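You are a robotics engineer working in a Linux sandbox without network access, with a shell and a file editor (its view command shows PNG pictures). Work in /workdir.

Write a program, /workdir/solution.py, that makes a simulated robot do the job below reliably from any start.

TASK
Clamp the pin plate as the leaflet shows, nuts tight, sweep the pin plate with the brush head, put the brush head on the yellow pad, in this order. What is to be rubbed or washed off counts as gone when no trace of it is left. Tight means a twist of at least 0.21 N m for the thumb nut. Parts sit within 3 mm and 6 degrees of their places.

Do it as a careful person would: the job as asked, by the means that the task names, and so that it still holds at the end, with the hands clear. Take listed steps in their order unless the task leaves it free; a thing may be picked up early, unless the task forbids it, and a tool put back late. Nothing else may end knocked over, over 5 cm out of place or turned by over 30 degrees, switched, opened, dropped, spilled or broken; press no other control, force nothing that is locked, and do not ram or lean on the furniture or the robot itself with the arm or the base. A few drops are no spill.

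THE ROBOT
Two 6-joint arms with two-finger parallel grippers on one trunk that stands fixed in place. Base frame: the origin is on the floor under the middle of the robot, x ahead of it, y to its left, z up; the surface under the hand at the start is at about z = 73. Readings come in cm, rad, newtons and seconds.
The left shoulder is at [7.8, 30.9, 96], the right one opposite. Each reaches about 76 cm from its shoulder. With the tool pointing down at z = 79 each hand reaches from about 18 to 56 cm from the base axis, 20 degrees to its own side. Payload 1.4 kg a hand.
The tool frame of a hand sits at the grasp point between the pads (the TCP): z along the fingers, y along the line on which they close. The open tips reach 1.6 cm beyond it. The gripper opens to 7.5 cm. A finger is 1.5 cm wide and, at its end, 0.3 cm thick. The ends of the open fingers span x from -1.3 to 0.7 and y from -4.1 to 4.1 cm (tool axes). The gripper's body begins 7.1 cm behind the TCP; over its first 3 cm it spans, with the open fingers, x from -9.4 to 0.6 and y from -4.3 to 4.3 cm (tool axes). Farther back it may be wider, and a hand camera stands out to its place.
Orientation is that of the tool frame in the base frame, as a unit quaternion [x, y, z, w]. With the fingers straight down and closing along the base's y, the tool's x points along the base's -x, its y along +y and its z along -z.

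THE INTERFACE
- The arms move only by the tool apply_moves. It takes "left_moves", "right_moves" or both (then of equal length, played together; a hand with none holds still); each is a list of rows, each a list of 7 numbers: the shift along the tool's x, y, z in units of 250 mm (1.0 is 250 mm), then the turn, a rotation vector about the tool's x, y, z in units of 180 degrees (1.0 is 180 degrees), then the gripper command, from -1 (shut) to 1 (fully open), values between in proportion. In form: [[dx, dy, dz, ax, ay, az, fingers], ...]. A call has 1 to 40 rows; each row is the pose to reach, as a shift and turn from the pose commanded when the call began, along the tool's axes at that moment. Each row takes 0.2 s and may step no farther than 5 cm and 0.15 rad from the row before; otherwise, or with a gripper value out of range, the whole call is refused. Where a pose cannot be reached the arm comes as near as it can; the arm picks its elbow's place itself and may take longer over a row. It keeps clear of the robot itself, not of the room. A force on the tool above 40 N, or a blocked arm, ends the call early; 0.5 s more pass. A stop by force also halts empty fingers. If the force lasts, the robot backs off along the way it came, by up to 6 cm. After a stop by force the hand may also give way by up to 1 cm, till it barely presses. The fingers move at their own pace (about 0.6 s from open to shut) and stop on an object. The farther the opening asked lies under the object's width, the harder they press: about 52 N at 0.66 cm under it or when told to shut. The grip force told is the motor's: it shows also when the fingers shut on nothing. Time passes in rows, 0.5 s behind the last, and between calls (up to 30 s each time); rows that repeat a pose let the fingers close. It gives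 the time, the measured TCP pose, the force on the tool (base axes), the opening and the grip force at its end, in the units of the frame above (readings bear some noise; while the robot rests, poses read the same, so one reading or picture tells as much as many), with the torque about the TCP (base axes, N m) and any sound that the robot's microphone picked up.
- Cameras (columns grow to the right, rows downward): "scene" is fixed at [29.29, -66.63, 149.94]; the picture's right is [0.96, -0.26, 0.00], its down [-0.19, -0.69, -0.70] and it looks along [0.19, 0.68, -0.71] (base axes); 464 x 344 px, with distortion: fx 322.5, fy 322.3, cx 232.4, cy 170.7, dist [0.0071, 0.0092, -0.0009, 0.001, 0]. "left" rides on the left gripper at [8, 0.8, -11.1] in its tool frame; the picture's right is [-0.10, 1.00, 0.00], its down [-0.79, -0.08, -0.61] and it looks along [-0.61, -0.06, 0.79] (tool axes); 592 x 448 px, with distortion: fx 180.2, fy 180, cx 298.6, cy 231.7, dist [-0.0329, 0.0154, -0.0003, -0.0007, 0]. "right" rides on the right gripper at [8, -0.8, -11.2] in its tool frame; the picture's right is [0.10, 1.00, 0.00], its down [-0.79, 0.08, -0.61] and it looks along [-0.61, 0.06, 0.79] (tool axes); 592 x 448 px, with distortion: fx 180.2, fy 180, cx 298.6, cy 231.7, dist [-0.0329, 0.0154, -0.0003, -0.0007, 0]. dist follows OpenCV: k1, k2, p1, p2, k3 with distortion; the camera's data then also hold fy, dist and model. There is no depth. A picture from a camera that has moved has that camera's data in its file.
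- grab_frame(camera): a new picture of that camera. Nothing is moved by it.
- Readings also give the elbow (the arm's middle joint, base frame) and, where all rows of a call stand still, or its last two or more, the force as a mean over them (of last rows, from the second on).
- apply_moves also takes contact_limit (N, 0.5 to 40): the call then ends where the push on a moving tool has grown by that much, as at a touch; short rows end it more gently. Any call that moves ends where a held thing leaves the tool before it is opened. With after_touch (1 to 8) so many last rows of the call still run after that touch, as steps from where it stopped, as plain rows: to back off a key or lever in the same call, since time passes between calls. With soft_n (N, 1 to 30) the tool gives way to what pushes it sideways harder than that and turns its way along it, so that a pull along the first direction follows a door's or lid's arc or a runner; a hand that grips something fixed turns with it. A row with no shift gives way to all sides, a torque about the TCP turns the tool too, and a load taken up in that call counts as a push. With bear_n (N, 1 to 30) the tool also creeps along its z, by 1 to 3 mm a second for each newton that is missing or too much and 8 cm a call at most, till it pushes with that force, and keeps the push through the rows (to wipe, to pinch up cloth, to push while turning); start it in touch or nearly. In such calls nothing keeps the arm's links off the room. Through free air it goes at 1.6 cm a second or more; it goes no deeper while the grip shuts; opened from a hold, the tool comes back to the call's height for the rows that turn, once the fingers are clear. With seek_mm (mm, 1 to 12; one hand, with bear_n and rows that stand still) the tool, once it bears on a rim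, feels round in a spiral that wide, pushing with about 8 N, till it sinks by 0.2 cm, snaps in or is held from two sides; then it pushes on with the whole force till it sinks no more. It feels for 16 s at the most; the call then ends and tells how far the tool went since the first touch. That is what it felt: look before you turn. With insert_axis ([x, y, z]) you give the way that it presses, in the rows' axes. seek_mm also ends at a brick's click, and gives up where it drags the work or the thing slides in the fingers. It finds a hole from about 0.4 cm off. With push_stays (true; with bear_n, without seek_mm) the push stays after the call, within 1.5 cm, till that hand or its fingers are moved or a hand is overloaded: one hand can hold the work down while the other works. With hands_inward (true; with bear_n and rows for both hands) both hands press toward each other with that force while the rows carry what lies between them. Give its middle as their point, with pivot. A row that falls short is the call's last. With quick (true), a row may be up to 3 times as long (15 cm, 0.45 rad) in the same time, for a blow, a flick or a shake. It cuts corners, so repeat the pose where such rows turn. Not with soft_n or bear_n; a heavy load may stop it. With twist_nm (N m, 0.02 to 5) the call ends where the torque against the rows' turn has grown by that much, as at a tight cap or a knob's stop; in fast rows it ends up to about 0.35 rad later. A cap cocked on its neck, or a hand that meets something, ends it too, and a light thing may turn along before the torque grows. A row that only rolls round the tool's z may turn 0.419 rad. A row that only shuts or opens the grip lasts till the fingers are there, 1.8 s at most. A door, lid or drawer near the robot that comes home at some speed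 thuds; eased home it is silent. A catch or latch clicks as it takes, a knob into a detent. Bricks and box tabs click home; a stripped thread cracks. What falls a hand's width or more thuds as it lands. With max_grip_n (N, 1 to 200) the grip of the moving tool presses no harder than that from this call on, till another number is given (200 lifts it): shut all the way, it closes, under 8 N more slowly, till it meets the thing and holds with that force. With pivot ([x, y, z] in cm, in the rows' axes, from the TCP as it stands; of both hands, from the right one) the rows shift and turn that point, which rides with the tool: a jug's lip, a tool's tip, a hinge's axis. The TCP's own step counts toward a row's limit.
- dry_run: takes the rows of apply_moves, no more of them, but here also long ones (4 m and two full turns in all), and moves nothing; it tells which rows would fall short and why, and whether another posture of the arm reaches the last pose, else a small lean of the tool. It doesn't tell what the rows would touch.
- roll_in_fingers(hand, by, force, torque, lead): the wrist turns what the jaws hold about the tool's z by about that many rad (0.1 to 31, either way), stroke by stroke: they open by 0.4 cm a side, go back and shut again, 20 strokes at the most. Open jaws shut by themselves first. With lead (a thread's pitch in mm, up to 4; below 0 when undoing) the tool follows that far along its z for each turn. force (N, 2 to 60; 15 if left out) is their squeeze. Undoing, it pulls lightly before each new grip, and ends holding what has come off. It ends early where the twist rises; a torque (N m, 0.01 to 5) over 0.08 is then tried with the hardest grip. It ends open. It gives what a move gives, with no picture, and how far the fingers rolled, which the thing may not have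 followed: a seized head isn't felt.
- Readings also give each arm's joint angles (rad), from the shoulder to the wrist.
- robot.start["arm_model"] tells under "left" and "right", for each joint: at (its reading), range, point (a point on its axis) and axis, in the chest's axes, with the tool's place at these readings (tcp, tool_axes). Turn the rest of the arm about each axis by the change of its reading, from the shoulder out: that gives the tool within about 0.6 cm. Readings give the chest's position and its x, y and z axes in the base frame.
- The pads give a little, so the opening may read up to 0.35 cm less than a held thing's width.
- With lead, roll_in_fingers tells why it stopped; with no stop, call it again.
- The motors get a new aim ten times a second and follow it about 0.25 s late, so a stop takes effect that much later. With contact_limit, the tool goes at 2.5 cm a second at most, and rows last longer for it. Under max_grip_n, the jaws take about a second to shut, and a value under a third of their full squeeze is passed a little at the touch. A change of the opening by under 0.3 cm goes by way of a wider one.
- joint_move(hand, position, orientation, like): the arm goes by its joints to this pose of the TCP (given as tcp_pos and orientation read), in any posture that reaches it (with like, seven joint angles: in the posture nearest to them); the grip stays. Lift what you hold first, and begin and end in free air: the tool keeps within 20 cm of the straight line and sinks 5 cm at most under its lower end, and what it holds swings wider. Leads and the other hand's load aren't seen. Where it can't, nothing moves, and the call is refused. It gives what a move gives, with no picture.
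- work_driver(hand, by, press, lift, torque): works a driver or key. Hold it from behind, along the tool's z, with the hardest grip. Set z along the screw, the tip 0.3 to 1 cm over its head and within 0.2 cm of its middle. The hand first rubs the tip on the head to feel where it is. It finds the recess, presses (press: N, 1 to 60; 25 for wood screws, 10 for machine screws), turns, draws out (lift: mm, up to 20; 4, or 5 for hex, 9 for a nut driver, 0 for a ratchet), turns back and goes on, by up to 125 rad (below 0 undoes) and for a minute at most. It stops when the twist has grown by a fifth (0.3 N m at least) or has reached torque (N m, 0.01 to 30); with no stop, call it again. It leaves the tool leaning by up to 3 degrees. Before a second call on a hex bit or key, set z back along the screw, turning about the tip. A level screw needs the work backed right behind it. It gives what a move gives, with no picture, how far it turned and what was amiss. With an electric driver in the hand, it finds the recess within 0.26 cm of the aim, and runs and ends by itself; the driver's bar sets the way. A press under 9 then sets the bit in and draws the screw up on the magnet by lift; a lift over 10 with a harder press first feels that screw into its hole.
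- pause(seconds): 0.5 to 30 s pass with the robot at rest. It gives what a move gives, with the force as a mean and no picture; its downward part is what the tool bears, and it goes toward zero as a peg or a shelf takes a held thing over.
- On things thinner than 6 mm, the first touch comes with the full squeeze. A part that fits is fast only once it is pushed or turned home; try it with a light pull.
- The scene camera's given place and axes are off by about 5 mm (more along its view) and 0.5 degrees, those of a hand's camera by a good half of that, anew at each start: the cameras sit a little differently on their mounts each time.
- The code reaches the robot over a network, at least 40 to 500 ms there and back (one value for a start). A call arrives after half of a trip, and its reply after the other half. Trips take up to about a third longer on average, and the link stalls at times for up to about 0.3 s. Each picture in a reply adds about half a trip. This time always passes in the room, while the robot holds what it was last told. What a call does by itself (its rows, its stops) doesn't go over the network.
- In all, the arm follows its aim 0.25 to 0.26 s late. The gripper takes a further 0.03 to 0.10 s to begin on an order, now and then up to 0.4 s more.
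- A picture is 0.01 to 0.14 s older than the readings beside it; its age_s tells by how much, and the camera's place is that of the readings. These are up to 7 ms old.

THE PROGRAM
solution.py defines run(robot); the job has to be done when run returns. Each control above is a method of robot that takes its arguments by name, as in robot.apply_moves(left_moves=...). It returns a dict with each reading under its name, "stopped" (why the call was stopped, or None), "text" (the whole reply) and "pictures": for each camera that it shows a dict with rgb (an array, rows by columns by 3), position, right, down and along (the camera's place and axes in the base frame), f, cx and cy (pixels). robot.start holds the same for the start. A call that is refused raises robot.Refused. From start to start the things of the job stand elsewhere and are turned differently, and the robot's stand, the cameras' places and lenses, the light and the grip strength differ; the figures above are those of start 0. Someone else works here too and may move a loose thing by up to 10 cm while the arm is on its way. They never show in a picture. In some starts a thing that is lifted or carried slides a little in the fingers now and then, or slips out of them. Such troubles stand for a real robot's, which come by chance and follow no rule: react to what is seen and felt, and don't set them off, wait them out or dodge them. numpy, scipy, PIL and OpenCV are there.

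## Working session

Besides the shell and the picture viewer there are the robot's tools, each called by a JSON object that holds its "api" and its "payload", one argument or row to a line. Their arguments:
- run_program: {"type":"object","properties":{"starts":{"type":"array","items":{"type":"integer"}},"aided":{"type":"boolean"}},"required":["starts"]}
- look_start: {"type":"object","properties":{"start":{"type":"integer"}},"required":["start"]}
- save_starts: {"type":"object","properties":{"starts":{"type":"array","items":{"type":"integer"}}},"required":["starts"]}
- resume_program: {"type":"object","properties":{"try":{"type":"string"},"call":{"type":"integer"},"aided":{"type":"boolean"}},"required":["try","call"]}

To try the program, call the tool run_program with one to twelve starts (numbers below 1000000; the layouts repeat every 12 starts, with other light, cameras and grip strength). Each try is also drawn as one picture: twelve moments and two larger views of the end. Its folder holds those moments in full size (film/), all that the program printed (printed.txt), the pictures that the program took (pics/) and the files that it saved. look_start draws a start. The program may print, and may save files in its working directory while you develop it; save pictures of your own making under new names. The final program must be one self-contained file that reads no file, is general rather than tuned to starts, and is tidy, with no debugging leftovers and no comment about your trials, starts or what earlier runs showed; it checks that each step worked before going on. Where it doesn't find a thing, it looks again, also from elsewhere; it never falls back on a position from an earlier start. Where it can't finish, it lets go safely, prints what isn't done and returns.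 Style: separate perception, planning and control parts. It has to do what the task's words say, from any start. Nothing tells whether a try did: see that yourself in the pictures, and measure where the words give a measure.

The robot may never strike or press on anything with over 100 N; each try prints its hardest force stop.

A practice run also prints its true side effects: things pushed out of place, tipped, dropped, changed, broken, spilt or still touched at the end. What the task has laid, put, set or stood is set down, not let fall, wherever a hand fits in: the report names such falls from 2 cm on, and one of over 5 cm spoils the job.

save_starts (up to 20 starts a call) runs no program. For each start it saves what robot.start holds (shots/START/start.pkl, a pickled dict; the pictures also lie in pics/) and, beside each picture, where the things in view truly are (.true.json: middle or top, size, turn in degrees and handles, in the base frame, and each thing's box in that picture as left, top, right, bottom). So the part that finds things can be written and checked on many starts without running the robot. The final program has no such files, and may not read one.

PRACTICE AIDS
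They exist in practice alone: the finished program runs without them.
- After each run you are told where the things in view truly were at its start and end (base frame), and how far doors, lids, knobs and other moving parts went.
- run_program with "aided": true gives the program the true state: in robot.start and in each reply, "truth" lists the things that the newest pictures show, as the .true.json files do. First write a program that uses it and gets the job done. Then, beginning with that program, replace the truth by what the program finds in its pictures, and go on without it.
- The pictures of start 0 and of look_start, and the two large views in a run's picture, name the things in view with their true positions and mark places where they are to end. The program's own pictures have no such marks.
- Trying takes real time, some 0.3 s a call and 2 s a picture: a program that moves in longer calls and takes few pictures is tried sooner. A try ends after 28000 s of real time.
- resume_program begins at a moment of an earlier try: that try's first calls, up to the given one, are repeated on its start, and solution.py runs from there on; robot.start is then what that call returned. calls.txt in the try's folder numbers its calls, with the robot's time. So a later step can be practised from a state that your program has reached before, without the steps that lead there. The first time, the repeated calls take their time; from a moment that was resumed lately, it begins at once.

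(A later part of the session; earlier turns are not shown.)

```bash
cd /workdir/dev; cat src/42_* src/44_* src/46_*
```

```text
def silhouette(view, pieces, spacing=1.5):
    """Points on the outline of a union of convex pieces, and its outward normals in the picture."""
    hulls, points, normals, owners = [], [], [], []
    for k, piece in enumerate(pieces):
        pixels = view.project(piece)
        order = cv2.convexHull(pixels.astype(np.float32), returnPoints=False)[:, 0]
        following = np.roll(order, -1)
        sides = pixels[following] - pixels[order]
        outward = unit(sides[:, ::-1] * (1, -1))
        hulls.append((outward, (outward * pixels[order]).sum(1)))
        ends = np.r_[0, np.cumsum(length(sides))]
        count = int(np.clip(ends[-1] / spacing, 8, 150))
        walked = np.interp((np.arange(count) + 0.5) * ends[-1] / count, ends, np.arange(len(ends)))
        side = np.minimum(walked.astype(int), len(order) - 1)
        share = (walked - side)[:, None]
        points.append(piece[order[side]] * (1 - share) + piece[following[side]] * share)
        normals.append(outward[side])
        owners.append(np.full(count, k))
    points, normals, owners = np.vstack(points), np.vstack(normals), np.concatenate(owners)
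    probes = view.project(points) + 1.0 * normals
    free = np.ones(len(points), bool)
    for k, (outward, limits) in enumerate(hulls):
        free &= (owners == k) | ((probes @ outward.T - limits).max(1) > 0)
    return points[free], normals[free]


def match_outline(view, points, normals, reach, depth=2.0):
    """Edges near an outline, between the colours that the picture has on its two sides."""
    pixels = view.project(points)
    inside = view.sample(view.image, pixels - depth * normals)
    outside = view.sample(view.image, pixels + (reach + 1) * normals)
    clear = length((inside - outside) / (inside + outside + 20)) > 0.08
    mix = colour_mix(inside[clear], outside[clear])
    return find_edges(view, view.image, points[clear], normals[clear], mix, reach, 0.15)


def match_tint(view, kind, points, normals, reach):
    """Edges near an outline at which the evidence for a part's tints ends."""
    evidence = functools.reduce(np.maximum, [view.colours.evidence(tint) for tint in kind.filling])
    return find_edges(view, evidence, points, normals, np.full((len(points), 1), 0.5), reach, 0.12)


def fit_outline(kind, expected, spread, sights, reaches=(2, 1.5, 1), by_tint=False):
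    """The pose at which a part's outline fits views, each given with the mask of what hides the part."""
    pose, prior = expected, np.linalg.inv(spread)
    for reach in reaches:
        matches = []
        for view, covered in sights:
            points, normals = silhouette(view, kind.solid(pose))
            seen = view.shows(points, covered)
            if by_tint:
                matches.append(match_tint(view, kind, points[seen], normals[seen], reach))
            else:
                matches.append(match_outline(view, points[seen], normals[seen], reach, 1.5))
        matched_at = inverse(pose)
        for _ in range(2):
            information, pull = prior, prior @ step_between(pose, expected)
            for edges in matches:
                equations = edges.equations(place(pose @ matched_at, edges.points), pose[:3, 3], 0.5 * reach)
                information, pull = information + equations[0], pull + equations[1]
            pose = nudged(pose, np.linalg.solve(information, pull))
        if kind.round:
            pose = nudged(expected, np.r_[(pose - expected)[:3, 3], vector_between(expected[:3, 2], pose[:3, 2])])
    return pose


def outline_agreement(kind, pose, sights):
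    """The share of a part's outline that runs along edges of the pictures."""
    total, weight = 0.0, 1.0
    for view, covered in sights:
        points, normals = silhouette(view, kind.solid(pose), 1.0)
        seen = view.shows(points, covered)
        edges = match_outline(view, points[seen], normals[seen], 1.5, 1.5)
        total, weight = total + np.exp(-2 * edges.misses(edges.points) ** 2).sum(), weight + seen.sum()
    return total / weight


# --------------------------------------------------------------------------------------
# Perception: colours, and what speaks for a part at each pixel.
# --------------------------------------------------------------------------------------

# Middle and spread of each tint as log(red / green), log(blue / green) and log brightness.
TINTS = {
    "mat": ((-0.29, 0.07, 4.48), (0.045, 0.03, 0.2)), "wood": ((0.14, -0.31, 4.74), (0.04, 0.05, 0.2)),
    "sheet": ((-0.41, -0.22, 4.42), (0.05, 0.05, 0.2)), "pad": ((0.12, -1.1, 4.72), (0.035, 0.17, 0.13)),
    "steel": ((-0.04, -0.02, 4.78), (0.03, 0.03, 0.22)), "white": ((-0.02, -0.06, 5.14), (0.03, 0.03, 0.17)),
    "hole": ((-0.03, -0.04, 3.9), (0.06, 0.06, 0.5)), "ring": ((0.12, -0.6, 4.4), (0.08, 0.25, 0.45)),
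    "grey": ((-0.04, -0.03, 4.35), (0.06, 0.06, 0.65)), "black": ((-0.04, -0.03, 3.5), (0.1, 0.1, 0.4)),
    "slate": ((-0.06, -0.09, 4.1), (0.06, 0.05, 0.5)), "bright": ((-0.04, -0.02, 5.1), (0.035, 0.035, 0.38)),
    "brass": ((0.17, -0.75, 4.3), (0.09, 0.22, 0.42)), "orange": ((0.34, -0.8, 4.25), (0.06, 0.22, 0.34)),
    "red": ((0.92, -0.1, 3.9), (0.22, 0.12, 0.38)), "green": ((-0.77, -0.52, 3.85), (0.13, 0.1, 0.4)),
    "collar": ((0.32, -0.7, 4.3), (0.06, 0.22, 0.34)),
    "blue": ((-0.38, 0.52, 4.3), (0.09, 0.09, 0.42)), "sheen": ((-0.04, -0.02, 4.25), (0.06, 0.06, 0.27)),
}
PART_TINTS = ("grey", "black", "brass", "orange", "red", "green", "blue")
MAT_RGB = (62.0, 86.0, 93.0)


@functools.lru_cache
def pixel_rays(size, focal, centre, lens):
    """The direction of each pixel in the camera's axes."""
    pixels = np.stack(np.meshgrid(*map(np.arange, size)), -1).astype(np.float32)
    matrix = np.array([[focal[0], 0, centre[0]], [0, focal[1], centre[1]], [0, 0, 1]])
    flat = cv2.undistortPointsIter(pixels.reshape(-1, 1, 2), matrix, np.array(lens), None, None, (1, 25, 0))
    return unit(np.dstack([flat.reshape(pixels.shape), np.ones(size[::-1])]))


def bare_bench(view):
    """For each pixel, the number of the tint that the bench and its fitted parts show there, and the distance."""
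    rays = pixel_rays(*map(tuple, (view.size, view.focal, view.centre, view.lens))) @ view.pose[:3, :3].T
    fall = np.maximum(-rays[..., 2], 1e-3)
    grey = list(TINTS).index("grey")
    tints = np.array([list(TINTS).index(patch.colour) for patch in PATCHES])
    tops = np.array([patch.top for patch in PATCHES])
    expected, distance = np.full(fall.shape, grey), view.eye[2] / fall
    for level in (0.0, MAT.top, 1.4, RACK_TOP, 2.7, 3.3, BASE_TOP):
        depth = (view.eye[2] - level) / fall
        points = view.eye + rays * depth[..., None]
        patch = PATCH_MAP[Relief.cells(points)]
        hit = tops[patch] > level - 0.01 if level else TABLE.covers(points)
        expected[hit] = np.where(tops[patch[hit]] < level + 0.11, tints[patch[hit]], grey)
        distance[hit] = depth[hit]
    for part in sorted(view.backdrop, key=lambda part: part.pose[2, 3]):
        expected[view.mask(part.solid, 0) > 0] = list(TINTS).index(part.kind.tints[-1])
    return expected, distance.astype(np.float32)


def colour_features(rgb):
    logs = np.log(np.asarray(rgb, np.float32) + 12)
    return np.stack([logs[..., 0] - logs[..., 1], logs[..., 2] - logs[..., 1], logs.mean(-1)], -1)


def tint_rgb(tint):
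    red, blue, light = TINTS[tint][0]
    return (np.exp(np.array([red, 0, blue]) + light - (red + blue) / 3) - 12).astype(np.float32)


class Colours:
    """A view's colours, balanced on the mat, set against what the bare bench would show."""

    def __init__(self, view):
        expected, self.depth = bare_bench(view)
        on_mat = (expected == list(TINTS).index("mat")) & (view.covered == 0) & (self.depth < 60)
        on_mat &= length(colour_features(view.image)[..., :2] - TINTS["mat"][0][:2]) < 0.18
        gain = MAT_RGB / np.median(view.image[on_mat], 0) if on_mat.sum() > 300 else np.ones(3)
        self.features = colour_features(view.image * gain)
        bare = np.array([tint_rgb(tint) for tint in TINTS])[expected]
        self.bare = cv2.GaussianBlur(bare, (0, 0), 1.2)
        border = np.minimum(np.abs(self.bare - bare).max(2) / 3, 1)
        self.rest = 0.15 * np.mean([self.density(*TINTS[tint]) for tint in PART_TINTS], 0) + 0.01
        self.rest += border * self.density(colour_features(self.bare), (0.1, 0.16, 0.22))
        for number in np.unique(expected):
            self.rest += cv2.blur((expected == number).astype(np.float32), (3, 3)) * self.density(*list(TINTS.values())[number])
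        self.known = {}

    def density(self, middle, spread):
        misses = self.features - np.float32(middle)
        base = 1 + (misses * misses) @ np.float32(0.2 / np.square(spread))
        return np.float32(0.07 / np.prod(spread)) / (base * base) ** 2

    def evidence(self, tint):
        """From -1 where a pixel surely is not of a part with this tint, to 1 where it surely is."""
        if tint not in self.known:
            middle, spread = TINTS[tint]
            density = self.density(middle, spread)
            for share, weight in ((0.78, 0.3), (0.55, 0.1)):
                blurred = colour_features(share * tint_rgb(tint) + (1 - share) * self.bare)
                density += weight * self.density(blurred, np.maximum(np.multiply(spread, (0.8, 0.9, 0.55)), (0, 0.18, 0)))
            if tint == "black":
                density += 0.15 * self.density(*TINTS["sheen"])
            self.known[tint] = (density - self.rest) / (density + self.rest)
        return self.known[tint]


# --------------------------------------------------------------------------------------
# Perception: finding the parts.
# --------------------------------------------------------------------------------------

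def resting_turns(kind):
    """The ways in which a part can lie on a level surface."""
    turns = [np.eye(4), turn("y" if kind.round else "x", np.pi / 2)]
    if kind in (BUTTON, STOP, NUT):
        turns.append(turn("y", np.pi))
    return np.array(turns)


def seated(kind, hole):
    """The pose of a peg whose stem is in a hole."""
    return shift(*hole, FLOOR.at(hole) - STEM + kind.half[2])


def doubt(across, height, tilt, heading):
    """The covariance of a pose from its standard deviations in bench axes."""
    return np.diag(np.square([across, across, height, tilt, tilt, heading]))


class Search:
    """Looks for parts in a set of views. Parts that are known hide what lies behind them."""

    def __init__(self, views, support, clutter=None, known=()):
        self.views, self.support, self.clutter = views, support, clutter or support
        self.hidden = [view.covered.copy() for view in views]
        self.random = np.random.default_rng(0)
        for part in known:
            self.explain(part)

    def explain(self, part):
        self.clutter = self.clutter.covered_with(part.solid)
        for view, hidden in zip(self.views, self.hidden):
            hidden |= view.mask(part.solid, 1)

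    def votes(self, points, tint):
        """The views' mean evidence that points lie inside something of a tint."""
        total, weight = np.zeros(points.shape[:-1]), np.full(points.shape[:-1], 0.15)
        for view, hidden in zip(self.views, self.hidden):
            pixels, distance = view.project(points), length(points - view.eye)
            layers = np.dstack([view.colours.evidence(tint), view.colours.depth, hidden])
            evidence, depth, covered = np.moveaxis(view.sample(layers, pixels), -1, 0)
            seen = ((pixels > 0) & (pixels < view.size - 1)).all(-1) & (covered < 0.5) & (distance < depth + 0.5)
            share = seen * np.minimum(1, (28 / distance) ** 2)
            total, weight = total + share * evidence, weight + share
        return total / weight

    def spots(self, kind, allowed, count):
        """The places where most speaks for the part's tint."""
        places = Relief.PLACES[::3, ::3]
        use = allowed[::3, ::3]
        levels = np.arange(0.3, min(2 * kind.radius, 3.5), 0.7)
        points = np.c_[places[use], self.support.at(places[use])] + levels[:, None, None] * UP
        score = np.zeros(use.shape, np.float32)
        score[use] = np.maximum(self.votes(points, kind.tints[-1]) - 0.1, 0).sum(0) / len(levels)
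        score = cv2.GaussianBlur(score, (0, 0), 1.2 * kind.half[1]) - 0.7 * cv2.GaussianBlur(score, (0, 0), 3 * kind.radius)
        spots = []
        while len(spots) < count and score.max() > 0.02:
            spots.append(places[np.unravel_index(score.argmax(), score.shape)])
            score[length(places - spots[-1]) < kind.radius] = 0
        return spots

    def uneven(self, spot, radius):
        """Whether there is anything near a spot that a part could lean on."""
        around = np.linspace(0.6, 1, 5)[:, None, None] * ring(radius, 0)[:, :2]
        return np.ptp(self.clutter.at(spot + around)) > 0.3

    def rough_poses(self, kind, spot):
        """Unlike poses near a spot that fill the most votes, each with whether the part lies level."""
        cell, reach = max(0.2, kind.radius / 18), kind.radius + max(1.0, 0.7 * kind.radius)
        low = np.r_[spot - reach, self.support.at(spot) - 0.8]
        shape = np.ceil(np.array([2 * reach, 2 * reach, min(2 * kind.radius + 1.6, 11)]) / cell).astype(int)
        grid = low + cell * np.moveaxis(np.indices(shape), 0, -1)
        volumes = {tint: self.votes(grid, tint) for tint in kind.filling}

        def rated(poses):
            poses[..., 2, 3] -= self.support.gap(poses, kind.rim)
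            score = 0
            for tint, points in kind.filling.items():
                index = np.clip(np.rint((place(poses, points) - low) / cell).astype(int), 0, shape - 1)
                score = score + volumes[tint][tuple(np.moveaxis(index, -1, 0))].mean(-1)
            return score / len(volumes)

        def climbed(poses, freedom):
            for scale in np.geomspace(1, 0.08, 18):
                steps = self.random.normal(size=(len(poses), 9, 5)) * scale * 0.35
                steps[:, 0] = 0
                trials = np.repeat(poses[:, None], 9, 1)
                trials[..., :2, 3] += steps[..., :2] * kind.radius
                turns = Rotation.from_rotvec((steps[..., 2:] * freedom).reshape(-1, 3)).as_matrix()
                trials[..., :3, :3] = turns.reshape(-1, 9, 3, 3) @ trials[..., :3, :3]
                scores = rated(trials)
                poses = trials[np.arange(len(poses)), scores.argmax(1)]
            return poses, scores.max(1)

        def best_unlike(poses, scores, count):
            kept = []
            for k in np.argsort(-scores):
                if len(kept) < count and scores[k] > 0 and not any(alike(kind, poses[k], other) for other in kept):
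                    kept.append(poses[k])
            return kept

        guesses = [(seated(kind, hole), True) for hole in SOCKETS.get(kind, ()) if length(spot - hole) < 1.5]
        seeds = []
        for rest in resting_turns(kind):
            upright = kind.round and abs(rest[2, 2]) > 0.5
            poses, scores = climbed(shift(*spot) @ turn("z", np.arange(4 if upright else 12) * np.pi / 6) @ rest, (0, 0, 1))
            guesses += [(pose, True) for pose in best_unlike(poses, scores, 1 if upright else 2)]
            seeds += list(poses)
        if kind is WASHER and length(spot - WASHER_STANDS).min() < 1.6:
            guesses.append((shift(*min(WASHER_STANDS, key=lambda stand: length(spot - stand)), STAND_TOP + kind.half[2]), True))
        if guesses and self.uneven(spot, kind.radius + 1):
            if not kind.round:
                seeds += list(guesses[0][0] @ turn("x", np.arange(24) * np.pi / 12))
            guesses += [(pose, False) for pose in best_unlike(*climbed(np.array(seeds), (1, 1, 1)), 2 if kind.round else 3)]
        return guesses

    def sights(self, kind, pose, count=6):
        """The nearest views that show most of a part, each with the mask of what hides it."""
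        points = place(pose, kind.rim)
        sights = [(view, hidden) for view, hidden in zip(self.views, self.hidden) if view.shows(points, hidden).mean() > 0.45]
        return sorted(sights, key=lambda sight: length(sight[0].eye - pose[:3, 3]))[:count]

    def refined(self, kind, pose, level):
        """The pose fitted to the part's outline, first by its tint and then by the picture's edges."""
        sights = self.sights(kind, pose)
        across = 0.12 * max(2.5, kind.radius)
        spread = doubt(across, 0.01, 0.002, 0.3) if level else doubt(across, across / 3, 0.12, 0.3)
        pose = fit_outline(kind, pose, spread, sights, (5, 3), by_tint=True)
        gap = self.support.gap(pose, kind.rim)
        if level and abs(gap) < 1:
            pose = shift(z=-gap) @ pose
        return fit_outline(kind, pose, spread, sights, (2.5, 1.5, 1))

    def rating(self, kind, pose):
        """How well the part's tints fill its outline and end there: 1 at best, 0 or less if it is not there."""
        total, weight = 0.0, 0.2
        for view, hidden in self.sights(kind, pose, 8):
            solid = kind.solid(pose)
            whole = view.mask(solid, 0)
            left, top, width, height = cv2.boundingRect(whole)
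            window = np.s_[max(top - 6, 0):top + height + 6, max(left - 6, 0):left + width + 6]
            filled = np.full(whole[window].shape, -1.0)
            for piece, tint in zip(solid, kind.tints):
                filled = np.where(view.mask([piece], 0)[window], np.maximum(filled, view.colours.evidence(tint)[window]), filled)
            free = (hidden[window] == 0) & (view.colours.depth[window] > length(view.eye - pose[:3, 3]) - kind.radius)
            distance = cv2.distanceTransform(1 - whole[window], cv2.DIST_L2, 3)
            within, around = free & (distance == 0), free & (distance > 1.5) & (distance < 5)
            if within.any() and around.any():
                spill = np.maximum(view.colours.evidence(kind.tints[-1])[window][around], 0).mean()
                share = min(1, (28 / length(view.eye - pose[:3, 3])) ** 2) * within.sum() / whole.sum()
                inward = np.minimum(cv2.distanceTransform(whole[window], cv2.DIST_L2, 3), 2.5) - 0.7
                total, weight = total + share * (np.average(filled[within], weights=inward[within]) - spill), weight + share
        return total / weight

    def propped(self, kind, pose):
        """Whether something could hold up the raised side of a tilted part."""
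        points = place(pose, kind.rim)
        props = self.clutter.at(points[:, None] + ring(0.35, 0, 8)).max(1)
        lowest = np.average(points, 0, np.exp((points[:, 2].min() - points[:, 2]) / 0.03))
        raised = (points - pose[:3, 3]) @ unit((pose[:3, 3] - lowest) * (1, 1, 0)) > 0
        return (raised & (props > points[:, 2] - 0.2) & (props > self.support.at(lowest) + 0.2)).any()

    def best_of(self, kind, guesses):
        """The best merit and pose that guesses lead to. A level pose is preferred."""
        def judged(pose, level):
            pose = self.refined(kind, pose, level)
            if kind is WASHER and not level and length(pose[:2, 3] - WASHER_STANDS).min() < 0.6:
                pose, level = self.refined(kind, shift(*pose[:2, 3], STAND_TOP + kind.half[2]), True), True
            merit = self.rating(kind, pose) + outline_agreement(kind, pose, self.sights(kind, pose))
            if not level and self.support.gap(pose, kind.rim) < -0.25:
                merit -= 0.5
            return merit - (0 if level else 0.12 if self.propped(kind, pose) else 0.4), pose

        best = max([judged(*guess) for guess in guesses], key=first, default=(-1, None))
        if best[0] > 0.2 and self.uneven(best[1][:2, 3], kind.radius + 0.5):
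            return max(best, judged(best[1], False), key=first)
        return best

    def right_way_round(self, kind, pose):
        """The pose with a two-faced part's z up, and with a strap's x toward its end hole."""
        if (kind.reversible or kind is PLATE) and pose[2, 2] < 0:
            pose = pose @ turn("x", np.pi)
        if kind is STRAP:
            holes = np.vstack([ring(0.2, kind.half[2], 6) + (*hole, 0) for hole in (STRAP_STUD_HOLE, STRAP_HEEL_HOLE)])
            return min(pose, pose @ turn("z", np.pi), key=lambda way: self.votes(place(way, holes), "blue").sum())
        return pose

    def find(self, kind, count, region):
        """Finds up to so many parts of a kind in a region."""
        allowed = region & (Relief(self.clutter.heights - self.support.heights).widened(0.5).heights < 0.1)
        finds = [self.best_of(kind, self.rough_poses(kind, spot)) for spot in self.spots(kind, allowed, count + 3)]
        parts = []
        for merit, pose in sorted(finds, key=first, reverse=True):
            if len(parts) < count and merit > 0.6 and allowed[Relief.cells(pose[:3, 3])] and self.rating(kind, pose) > 0.15:
                parts.append(Part(kind, self.right_way_round(kind, pose)))
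                self.explain(parts[-1])
                parts[-1].merit = merit  #D
        return parts


def alike(kind, pose, other):
    """Whether two poses of a part look much the same."""
    cosines = (pose[:3, :3] * other[:3, :3]).sum(0)
    upright = abs(cosines[2]) if kind.reversible or kind is PLATE else cosines[2]
    return length(pose[:3, 3] - other[:3, 3]) < 0.3 * kind.radius and upright > 0.9 and (kind.round or abs(cosines[0]) > 0.9)


def find_furnishings(views):
    """The leaflet and the tray as convex pieces, from the grey places of the table."""
    places = Relief.PLACES[::3, ::3]
    grey = Search(views, FLOOR).votes(np.dstack([places, FLOOR.at(places)]), "grey").astype(np.float32)
    offsets = np.moveaxis(np.indices((101, 141)), 0, -1) * 3 * Relief.CELL - np.array([50, 70]) * 3 * Relief.CELL
    best = (-np.inf, None)
    for yaw in np.radians(np.arange(-30, 31)):
        back, along = np.moveaxis(offsets @ turn("z", yaw)[:2, :2], -1, 0)
        footprint = (back > 0) & (back < 5) & (np.abs(along) < LEAFLET_WIDTH / 2)
        border = (back > -3) & (back < 5) & (np.abs(along) < LEAFLET_WIDTH / 2 + 3)
        score = cv2.filter2D(grey, -1, (2.0 * footprint - border).astype(np.float32)) * (places[..., 0] > 14)
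        if score.max() > best[0]:
            best = (score.max(), shift(*places[np.unravel_index(score.argmax(), score.shape)]) @ turn("z", yaw))
    side = (-LEAFLET_WIDTH / 2 - 0.5, LEAFLET_WIDTH / 2 + 0.5)
    leaflet = place(best[1], np.vstack([corners((-0.3, 18), side, [0]), corners((12.5, 18), side, [27])]))
    beside = (grey > 0.5) & (places[..., 1] < -MAT.half[1]) & (np.abs(places[..., 0]) < 20)
    tray = places[cv2.morphologyEx(beside.astype(np.uint8), cv2.MORPH_OPEN, np.ones((12, 12), np.uint8)) > 0]
    if not len(tray):
        return [leaflet]
    return [leaflet, corners(*zip(tray.min(0) - 0.3, tray.max(0) + 0.3), (0, TRAY_TOP))]
```

```bash
cd /workdir/dev; cat src/50_* src/55_*
```

```text
# --------------------------------------------------------------------------------------
# Perception: what is known to be on the bench.
# --------------------------------------------------------------------------------------

def levelled(kind, pose):
    """The pose turned into the nearest one in which the part lies level."""
    axis = pose[:3, 2]
    wanted = np.sign(axis[2]) * UP if abs(axis[2]) > 0.7 else unit(axis * (1, 1, 0))
    pose = nudged(pose, np.r_[0, 0, 0, vector_between(axis, wanted)])
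    if not kind.round:
        pose = nudged(pose, np.r_[0, 0, 0, vector_between(pose[:3, 0], pose[:3, 0] * (1, 1, 0))])
    return pose


class Scene:
    """The furnishings, and the parts whose places are known."""

    def __init__(self):
        self.furnishings, self.parts = [], []

    def loose(self):
        return [part for part in self.parts if not part.fitted]

    def missing(self):
        """How many parts of each kind have no known place."""
        counts = {kind: kind.count - sum(part.kind is kind for part in self.parts) for kind in KINDS}
        return {kind: count for kind, count in counts.items() if count}

    def complete(self, kind):
        return sum(part.fitted and part.kind is kind for part in self.parts) == kind.count

    def solids(self, *without):
        return STUD_SOLIDS + [piece for part in self.parts if part not in without for piece in part.solid]

    def relief(self, *without):
        return FLOOR.covered_with(self.furnishings + self.solids(*without))

    def support(self):
        """What a loose part can lie on."""
        return FLOOR.covered_with([part.solid[0] for part in self.parts if part.fitted and part.kind is PLATE])

    def search(self, views, around=None):
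        """Looks for the missing parts in views: everywhere, or within a hand's move around a place."""
        region = TABLE.covers(Relief.PLACES) & (Relief.PLACES[..., 0] < 32) & (np.abs(Relief.PLACES[..., 1]) < 60)
        region &= NOTHING.covered_with(self.furnishings).widened(0.6).heights < -1
        if around is not None:
            region &= length(Relief.PLACES - around[:2]) < 16
        search = Search(views, self.support(), FLOOR.covered_with(self.furnishings + STUD_SOLIDS), self.parts)
        for kind, count in self.missing().items():
            self.parts += search.find(kind, count, region)

    def close_search(self, part, views):
        """A search in which the hand and the other parts hide what they stand in front of."""
        search = Search(views, self.support(), self.relief(part))
        foot = place(part.pose, part.kind.rim)[:, 2].min()
        others = [piece for other in self.parts if other is not part for piece in other.solid if piece[:, 2].max() > foot + 0.3]
        for view, hidden in zip(views, search.hidden):
            distance = length((part.pose[:3, 3] - view.eye)[:2])
            hidden |= view.mask([piece for piece in others if length((piece.mean(0) - view.eye)[:2]) < distance], 1)
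        return search

    def refit(self, part, views):
        """Fits a loose part anew to close views. Tells whether it is still about where it was."""
        kind, search = part.kind, self.close_search(part, views)
        guesses = [(levelled(kind, part.pose), True)]
        if length(step_between(guesses[0][0], part.pose)[3:]) > 0.05:
            guesses.append((part.pose, False))
        if kind is PIN and abs(part.pose[2, 2]) < 0.7:
            guesses += [(pose @ turn("x", np.pi), level) for pose, level in guesses]
        merit, pose = search.best_of(kind, guesses)
        note("refit", kind.name, f"merit {merit:.2f}", step=step_between(part.pose, pose), pose=pose, kind=kind)  #D
        if merit < 0.6 or search.rating(kind, pose) < 0.15:
            return False
        part.pose = search.right_way_round(kind, pose) if kind is STRAP else pose
        return True

    def vanished(self, view, around):
        """The loose parts near a place that a view shows to be no longer where they were."""
        gone = []
        for part in self.loose():
            if length(part.pose[:3, 3] - around) < 15 and not part.confirmed:
                search = self.close_search(part, [view])
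                if view.shows(place(part.pose, part.kind.rim), search.hidden[0]).mean() > 0.7:
                    rating = search.rating(part.kind, part.pose)
                    if rating < 0.25: note("   low", part.kind.name, f"{rating:.2f}", pose=part.pose, kind=part.kind)  #D
                    if rating < -0.1:
                        gone.append(part)
        return gone

    def shown(self, part, views, faintly=False):
        """Whether views show a part where it is thought to be."""
        kind, pose, search = part.kind, part.pose, self.close_search(part, views)
        sights = search.sights(kind, pose)
        fitted = fit_outline(kind, pose, doubt(0.2, 0.01, 0.01, 0.1), sights, (3, 2, 1.5, 1))
        rating, agreement = search.rating(kind, fitted), outline_agreement(kind, fitted, sights)
        note("sits", kind.name, f"rating {rating:.2f} agreement {agreement:.2f}", step=step_between(pose, fitted), pose=pose, kind=kind)  #D
        clear = rating + agreement > 0.1 if faintly else rating > 0 and agreement > 0.3
        return bool(clear and length(fitted[:3, 3] - pose[:3, 3]) < 0.3)


def height_on_stud(goal, view):
    """How far above its seat a view shows a round part on its stud."""
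    heights = np.arange(-0.2, goal.depth, 0.05)
    return max(heights[outline_scores(view, goal.kind, goal.pose, heights[:, None] * UP).argmax()], 0.0)


def outline_scores(view, kind, pose, offsets):
    """How much speaks for a part's outline in a view, for each of some shifts of its pose."""
    points, normals = silhouette(view, kind.solid(pose), 1.0)
    points = points + offsets[:, None]
    pixels = view.project(points)
    evidence = functools.reduce(np.maximum, [view.colours.evidence(tint) for tint in kind.filling])
    inside, outside = (view.sample(view.image, pixels + side * normals) for side in (-1.0, 1.0))
    contrast = np.minimum(length((inside - outside) / (inside + outside + 20)) / 0.2, 1)
    ending = view.sample(evidence, pixels - 1.5 * normals) - view.sample(evidence, pixels + 1.5 * normals)
    return ((contrast - 0.5 + 0.3 * ending) * view.shows(points, view.covered)).sum(1)


def fit_in_hand(kind, hold, views):
    """Where a part lies in the fingers of the first view's hand, given where it was thought to.

    It may have slid between the pads, and a long part may have swung too. The hand's own camera
    cannot tell a slide along its line of sight: that is left to a second view, if there is one.
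    """
    tool = views[0].tool
    sight = unit((hold[:3, 3] - place(inverse(tool), views[0].eye)) * (1, 0, 1))
    axes = tool[:3, :3] @ np.array([np.cross((0, 1, 0), sight), (0, 1, 0), sight]).T
    spread = np.diag(np.square((0.1, 0.03, 0.04, 0.003, 0.003 if kind.round else 0.05, 0.003)))
    spread = np.kron(np.eye(2), axes) @ spread @ np.kron(np.eye(2), axes).T
    steps = np.arange(-8, 9) * 0.1

    def merits(pose, across):
        slides, step = corners(across, [0], steps) @ axes.T, step_between(tool @ hold, pose)
        unlikely = np.log1p(length(step[:3] + slides) ** 2 / 0.15 ** 2) + 3 * np.log1p(length(step[3:]) ** 2 / 0.04 ** 2)
        own, *others = [outline_scores(view, kind, pose, slides).reshape(len(across), -1) for view in views]
        return own.max(1).repeat(len(steps)) + np.ravel(sum(others)) - 2.0 * unlikely, slides

    guesses = []
    for swing in np.radians([0] if kind.round else np.arange(-36, 37, 6)):
        pose = tool @ shift(*PINCH) @ turn("y", swing) @ shift(*-PINCH) @ hold
        scores, slides = merits(pose, steps)
        guesses.append((scores.max(), shift(*slides[scores.argmax()]) @ pose))
    sights = [(view, view.covered) for view in views]
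    guesses = [tool @ hold] + [pose for _, pose in sorted(guesses, key=first, reverse=True)[:3]]
    fits = [fit_outline(kind, guess, spread, sights) for guess in guesses]
    pose = max(fits, key=lambda pose: merits(pose, [0])[0][len(steps) // 2])
    note("  in hand", len(views), [float(round(outline_agreement(kind, pose, [sight]), 2)) for sight in sights], step=step_between(hold, inverse(tool) @ pose), pose=pose, kind=kind)  #D
    return inverse(tool) @ pose


def plate_shades(view):
    """The log brightness of the clamped plate's top between its pins; not a number where it is hidden."""
    places = np.stack(np.meshgrid(np.arange(-2.5, 2.51, 0.1), np.arange(-5.2, 5.21, 0.1), [PLATE_TOP]), -1)[:, :, 0]
    light = np.log(view.sample(view.image, view.project(places)).mean(-1) + 12)
    shades = cv2.GaussianBlur(cv2.morphologyEx(light, cv2.MORPH_OPEN, np.ones((7, 7), np.uint8)), (0, 0), 3)
    return np.where(view.shows(places, view.covered), shades, np.nan)


def unevenness(shades):
    """How far the lightest place stands out."""
    return np.nanmax(shades) - np.nanmedian(shades)
# --------------------------------------------------------------------------------------
# Planning: ways to hold a part, and what it costs to use them at a place.
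# --------------------------------------------------------------------------------------

PINCH = np.array([0.0, 0.0, 0.95])
PAD_EDGES = ConvexHull([(-0.59, 1.57), (0.59, 1.57), (0.33, -0.6), (-2.3, -0.6)]).equations
JAW_PLAY = 1.1
LEAST_SLACK = 0.05


def surface_points(piece, spacing):
    """Points all over a piece that is given by eight corners."""
    cube = piece.reshape(2, 2, 2, 3)
    counts = [int(np.ceil(length(np.diff(cube, axis=axis)).max() / spacing)) + 1 for axis in range(3)]
    weights = [np.linspace((1, 0), (0, 1), count) for count in counts]
    outer = np.ones(counts, bool)
    outer[1:-1, 1:-1, 1:-1] = False
    return np.einsum("ia,jb,kc,abcd->ijkd", *weights, cube)[outer]


@functools.cache
def hand_points(opening):
    """Points on the fingertips, on the rest of the fingers, and on the hand's body."""
    fingers = finger_pieces(opening)
    return [np.vstack([surface_points(piece, spacing) for piece in pieces])
            for pieces, spacing in ((fingers[::2], 0.4), (fingers[1::2], 0.8), (HAND_BODY, 1.6))]


def handles_of(kind):
    """Where a part can be held: frames whose y the jaws shut along, width, and the face's half sizes."""
    piece = kind.pieces[kind.handle]
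    middle, half = shift(*piece.mean(0)), np.ptp(piece, axis=0) / 2
    if kind.round:
        return [(middle[None], kind.width, (0.0, half[2]))]
    sides = turn("z", [0, np.pi])
    if kind is not BRUSH:
        return [(sides, kind.width, half[::2])]
    shoulders = np.concatenate([shift(x, 0, -2.125) @ turn("x", np.pi / 2) @ sides for x in (-2.3, 2.3)])
    return [(middle @ turn("z", np.arange(12) * np.pi / 6), kind.width, (0.0, half[2])), (shoulders, 4.75, (0.8, 1.42))]


def pad_contact(tool, face):
    """How many points of a part's face lie well within the pads."""
    within = -(place(inverse(tool), face)[:, ::2] @ PAD_EDGES[:, :2].T + PAD_EDGES[:, 2]).max(1)
    return np.clip(within / 0.25, 0, 1).sum()


def keeps_off(kind, tool, width):
    """Whether the hand touches a part nowhere but with its pads."""
    points = place(tool, np.vstack(hand_points(width + 0.3))[::3])
    points = points[(np.abs(points) < kind.half).all(1)]
    return not (len(points) and kind.contains(points).any())


def grips_on(kind, frames, width, half):
    """Tool poses in a part's frame that hold it by a handle, with their costs and the width."""
    offsets = {PLATE: (-0.6, 0, 0.6), STRAP: np.linspace(-2.4, 2.4, 5), BRUSH: (0,)}.get(kind, (-0.45, -0.33, -0.18, 0, 0.18, 0.33, 0.45))
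    heights = np.linspace(-1, 1, 11 if kind.round else 7) * (half[1] + 0.3)
    offset, height, pitch = corners(offsets, heights, np.radians(np.arange(-180, 180, 5))).T
    tools = shift(offset, 0, height) @ tool_turn(0, pitch) @ shift(*-PINCH)
    face = corners(np.linspace(-half[0], half[0], int(half[0] / 0.08) + 1), [0], np.arange(0.025 - half[1], half[1], 0.05))
    contact = np.array([pad_contact(tool, face) for tool in tools])
    contact = np.minimum(contact / min(contact.max(), 300 if half[0] else 36 if kind is BRUSH else 26), 1)
    costs = 4 * (1 - contact) + np.abs(offset) * (0.25 if kind is STRAP else 1.0) + 0.3 * np.abs(height) * (kind is BRUSH)
    tools = (frames[:, None] @ tools[contact > 0.3]).reshape(-1, 4, 4)
    usable = [kind.round or keeps_off(kind, tool, width) for tool in tools]
    return tools[usable], np.tile(costs[contact > 0.3], len(frames))[usable], np.full(sum(usable), width)


@functools.cache
def grips_for(kind):
    return [np.concatenate(column) for column in zip(*[grips_on(kind, *handle) for handle in handles_of(kind)])]


def symmetries(kind):
    """The turns that leave a part as it was."""
    turns = turn("z", np.arange(24) * np.pi / 12 if kind.round else [0] if kind is STRAP else [0, np.pi])
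    return np.concatenate([turns, turn("x", np.pi) @ turns]) if kind.reversible else turns


def reach_costs(model, tools, rise):
    """What it costs an arm to take up tool poses and to move straight up from them. A stretched arm is unsteady."""
    costs = np.zeros(len(tools))
    for height in (0.0, rise):
        joints = model.joints_at(shift(z=height) @ tools, rounds=0)
        slack, stretch = slack_of(joints), np.maximum(1 - (joints[:, 2] - JOINT_LOW[2]) / 0.3, 0)
        strain = 1.2 * np.maximum(1 - slack / 0.3, 0) ** 2 + 2 * stretch ** 2 + 0.08 * joints[:, 5] ** 2
        costs += np.where(slack > LEAST_SLACK, strain, np.inf)
    return costs


def crowding_costs(tools, obstacles, width, opening):
    """What it costs to have the hand, shut to a width or open, at tool poses among obstacles."""
    tips, shanks, body = hand_points(opening)
    tips = np.vstack([tips, hand_points(width)[0]])
    tests = [(body, 1.0, 0.3, np.inf), (tips, 0.125, 0.02, np.inf), (shanks, 0.375, 0.15, np.inf), (tips, 0.125, 0.1, 1.0),
             (tips, 0.25, 0.2, 1.5), (tips, 0.5, 0.2, 1.0), (tips, 0.875, 0.3, 0.5),
             (shanks, 0.875, 0.6, 1.0), (body, 1.5, 1.0, 1.0)]
    costs = np.zeros(len(tools))
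    for points, margin, headroom, price in tests:
        live = np.flatnonzero(np.isfinite(costs))
        costs[live[obstacles.widened(margin).gap(tools[live], points) < headroom]] += price
    return costs


class Site:
    """A place where a part rests, with the cost of holding it there for each arm and grip.

    depth is how far the part slides straight down into the place, and sway how far it is moved to
    either side along y there. The hand comes straight down, and then goes along its fingers by
    run_up. The costs leave out what stands around until check has been called for a grip.
    """

    def __init__(self, kind, pose, depth, obstacles, models, price=0.0, sway=0.0, run_up=0.0):
        self.kind, self.pose, self.depth, self.obstacles = kind, pose, depth, obstacles
        self.sway, self.run_up = sway, run_up
        self.poses = pose @ symmetries(kind)
        self.grips, grip_costs, self.widths = grips_for(kind)
        self.checked = np.zeros(len(self.grips), bool)

        downward = -self.grips[:, :3, 2] @ self.poses[:, 2, :3].T
        grip, posed = np.nonzero(downward > 0.45)
        clear = FLOOR.gap(self.poses[posed] @ self.grips[grip], np.vstack(hand_pieces(kind.width + JAW_PLAY))) > 0.02
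        self.grip, self.posed = grip[clear], posed[clear]
        tools = self.poses[self.posed] @ self.grips[self.grip]
        self.options = price + grip_costs[self.grip] / 2 + 3 * (1 + tools[:, 2, 2]) + 0.6 * sway * tools[:, 0, 1] ** 2
        self.options = self.options + [np.max([reach_costs(model, way, depth + 1.5) for way in self.extremes(tools)], 0)
                                       for model in models]
        self.sum_up()

    def extremes(self, tools):
        """The ends of the ways that the hand goes here."""
        return [shift(y=y) @ tools @ shift(z=-back) for y in {-self.sway, 0.0, self.sway} for back in {0.0, self.run_up}]

    def sum_up(self):
        live = np.isfinite(self.options).any(0)
        self.options, self.grip, self.posed = self.options[:, live], self.grip[live], self.posed[live]
        self.costs = np.full((len(self.options), len(self.grips)), np.inf, np.float32)
        for costs, options in zip(self.costs, self.options):
            np.minimum.at(costs, self.grip, options)

    def check(self, grips):
        fresh = np.isin(self.grip, grips) & ~self.checked[self.grip]
        self.checked[grips] = True
        if fresh.any():
            itself = NOTHING.covered_with(self.kind.solid(self.pose)).widened(0.25)
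            for width in np.unique(self.widths):
                rows = np.flatnonzero(fresh & (self.widths[self.grip] == width))
                tools = self.poses[self.posed[rows]] @ self.grips[self.grip[rows]]
                free = itself.gap(tools @ shift(z=-self.run_up), np.vstack(hand_points(width + JAW_PLAY))) > 0.1
                for back in np.arange(self.run_up, 0, -0.7):
                    free &= [keeps_off(self.kind, grip @ shift(z=-back), width + 0.4) for grip in self.grips[self.grip[rows]]]
                crowding = [crowding_costs(way, self.obstacles, width, width + JAW_PLAY) for way in self.extremes(tools)]
                self.options[:, rows] += np.where(free, np.max(crowding, 0), np.inf)
            self.sum_up()

    def only(self, arm, grip):
        """The same site for a part that is already held."""
        site = copy.copy(self)
        site.options = np.where((np.arange(len(self.options)) == arm)[:, None] & (self.grip == grip), self.options, np.inf)
        site.sum_up()
        return site

    def charge(self, costs):
        """Adds a cost for each arm and grip."""
        self.options += costs[:, self.grip]
        self.sum_up()

    def best_pose(self, arm, grip):
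        """Which of the part's equal poses suits a grip best."""
        return self.poses[self.posed[np.where(self.grip == grip, self.options[arm], np.inf).argmin()]]
```

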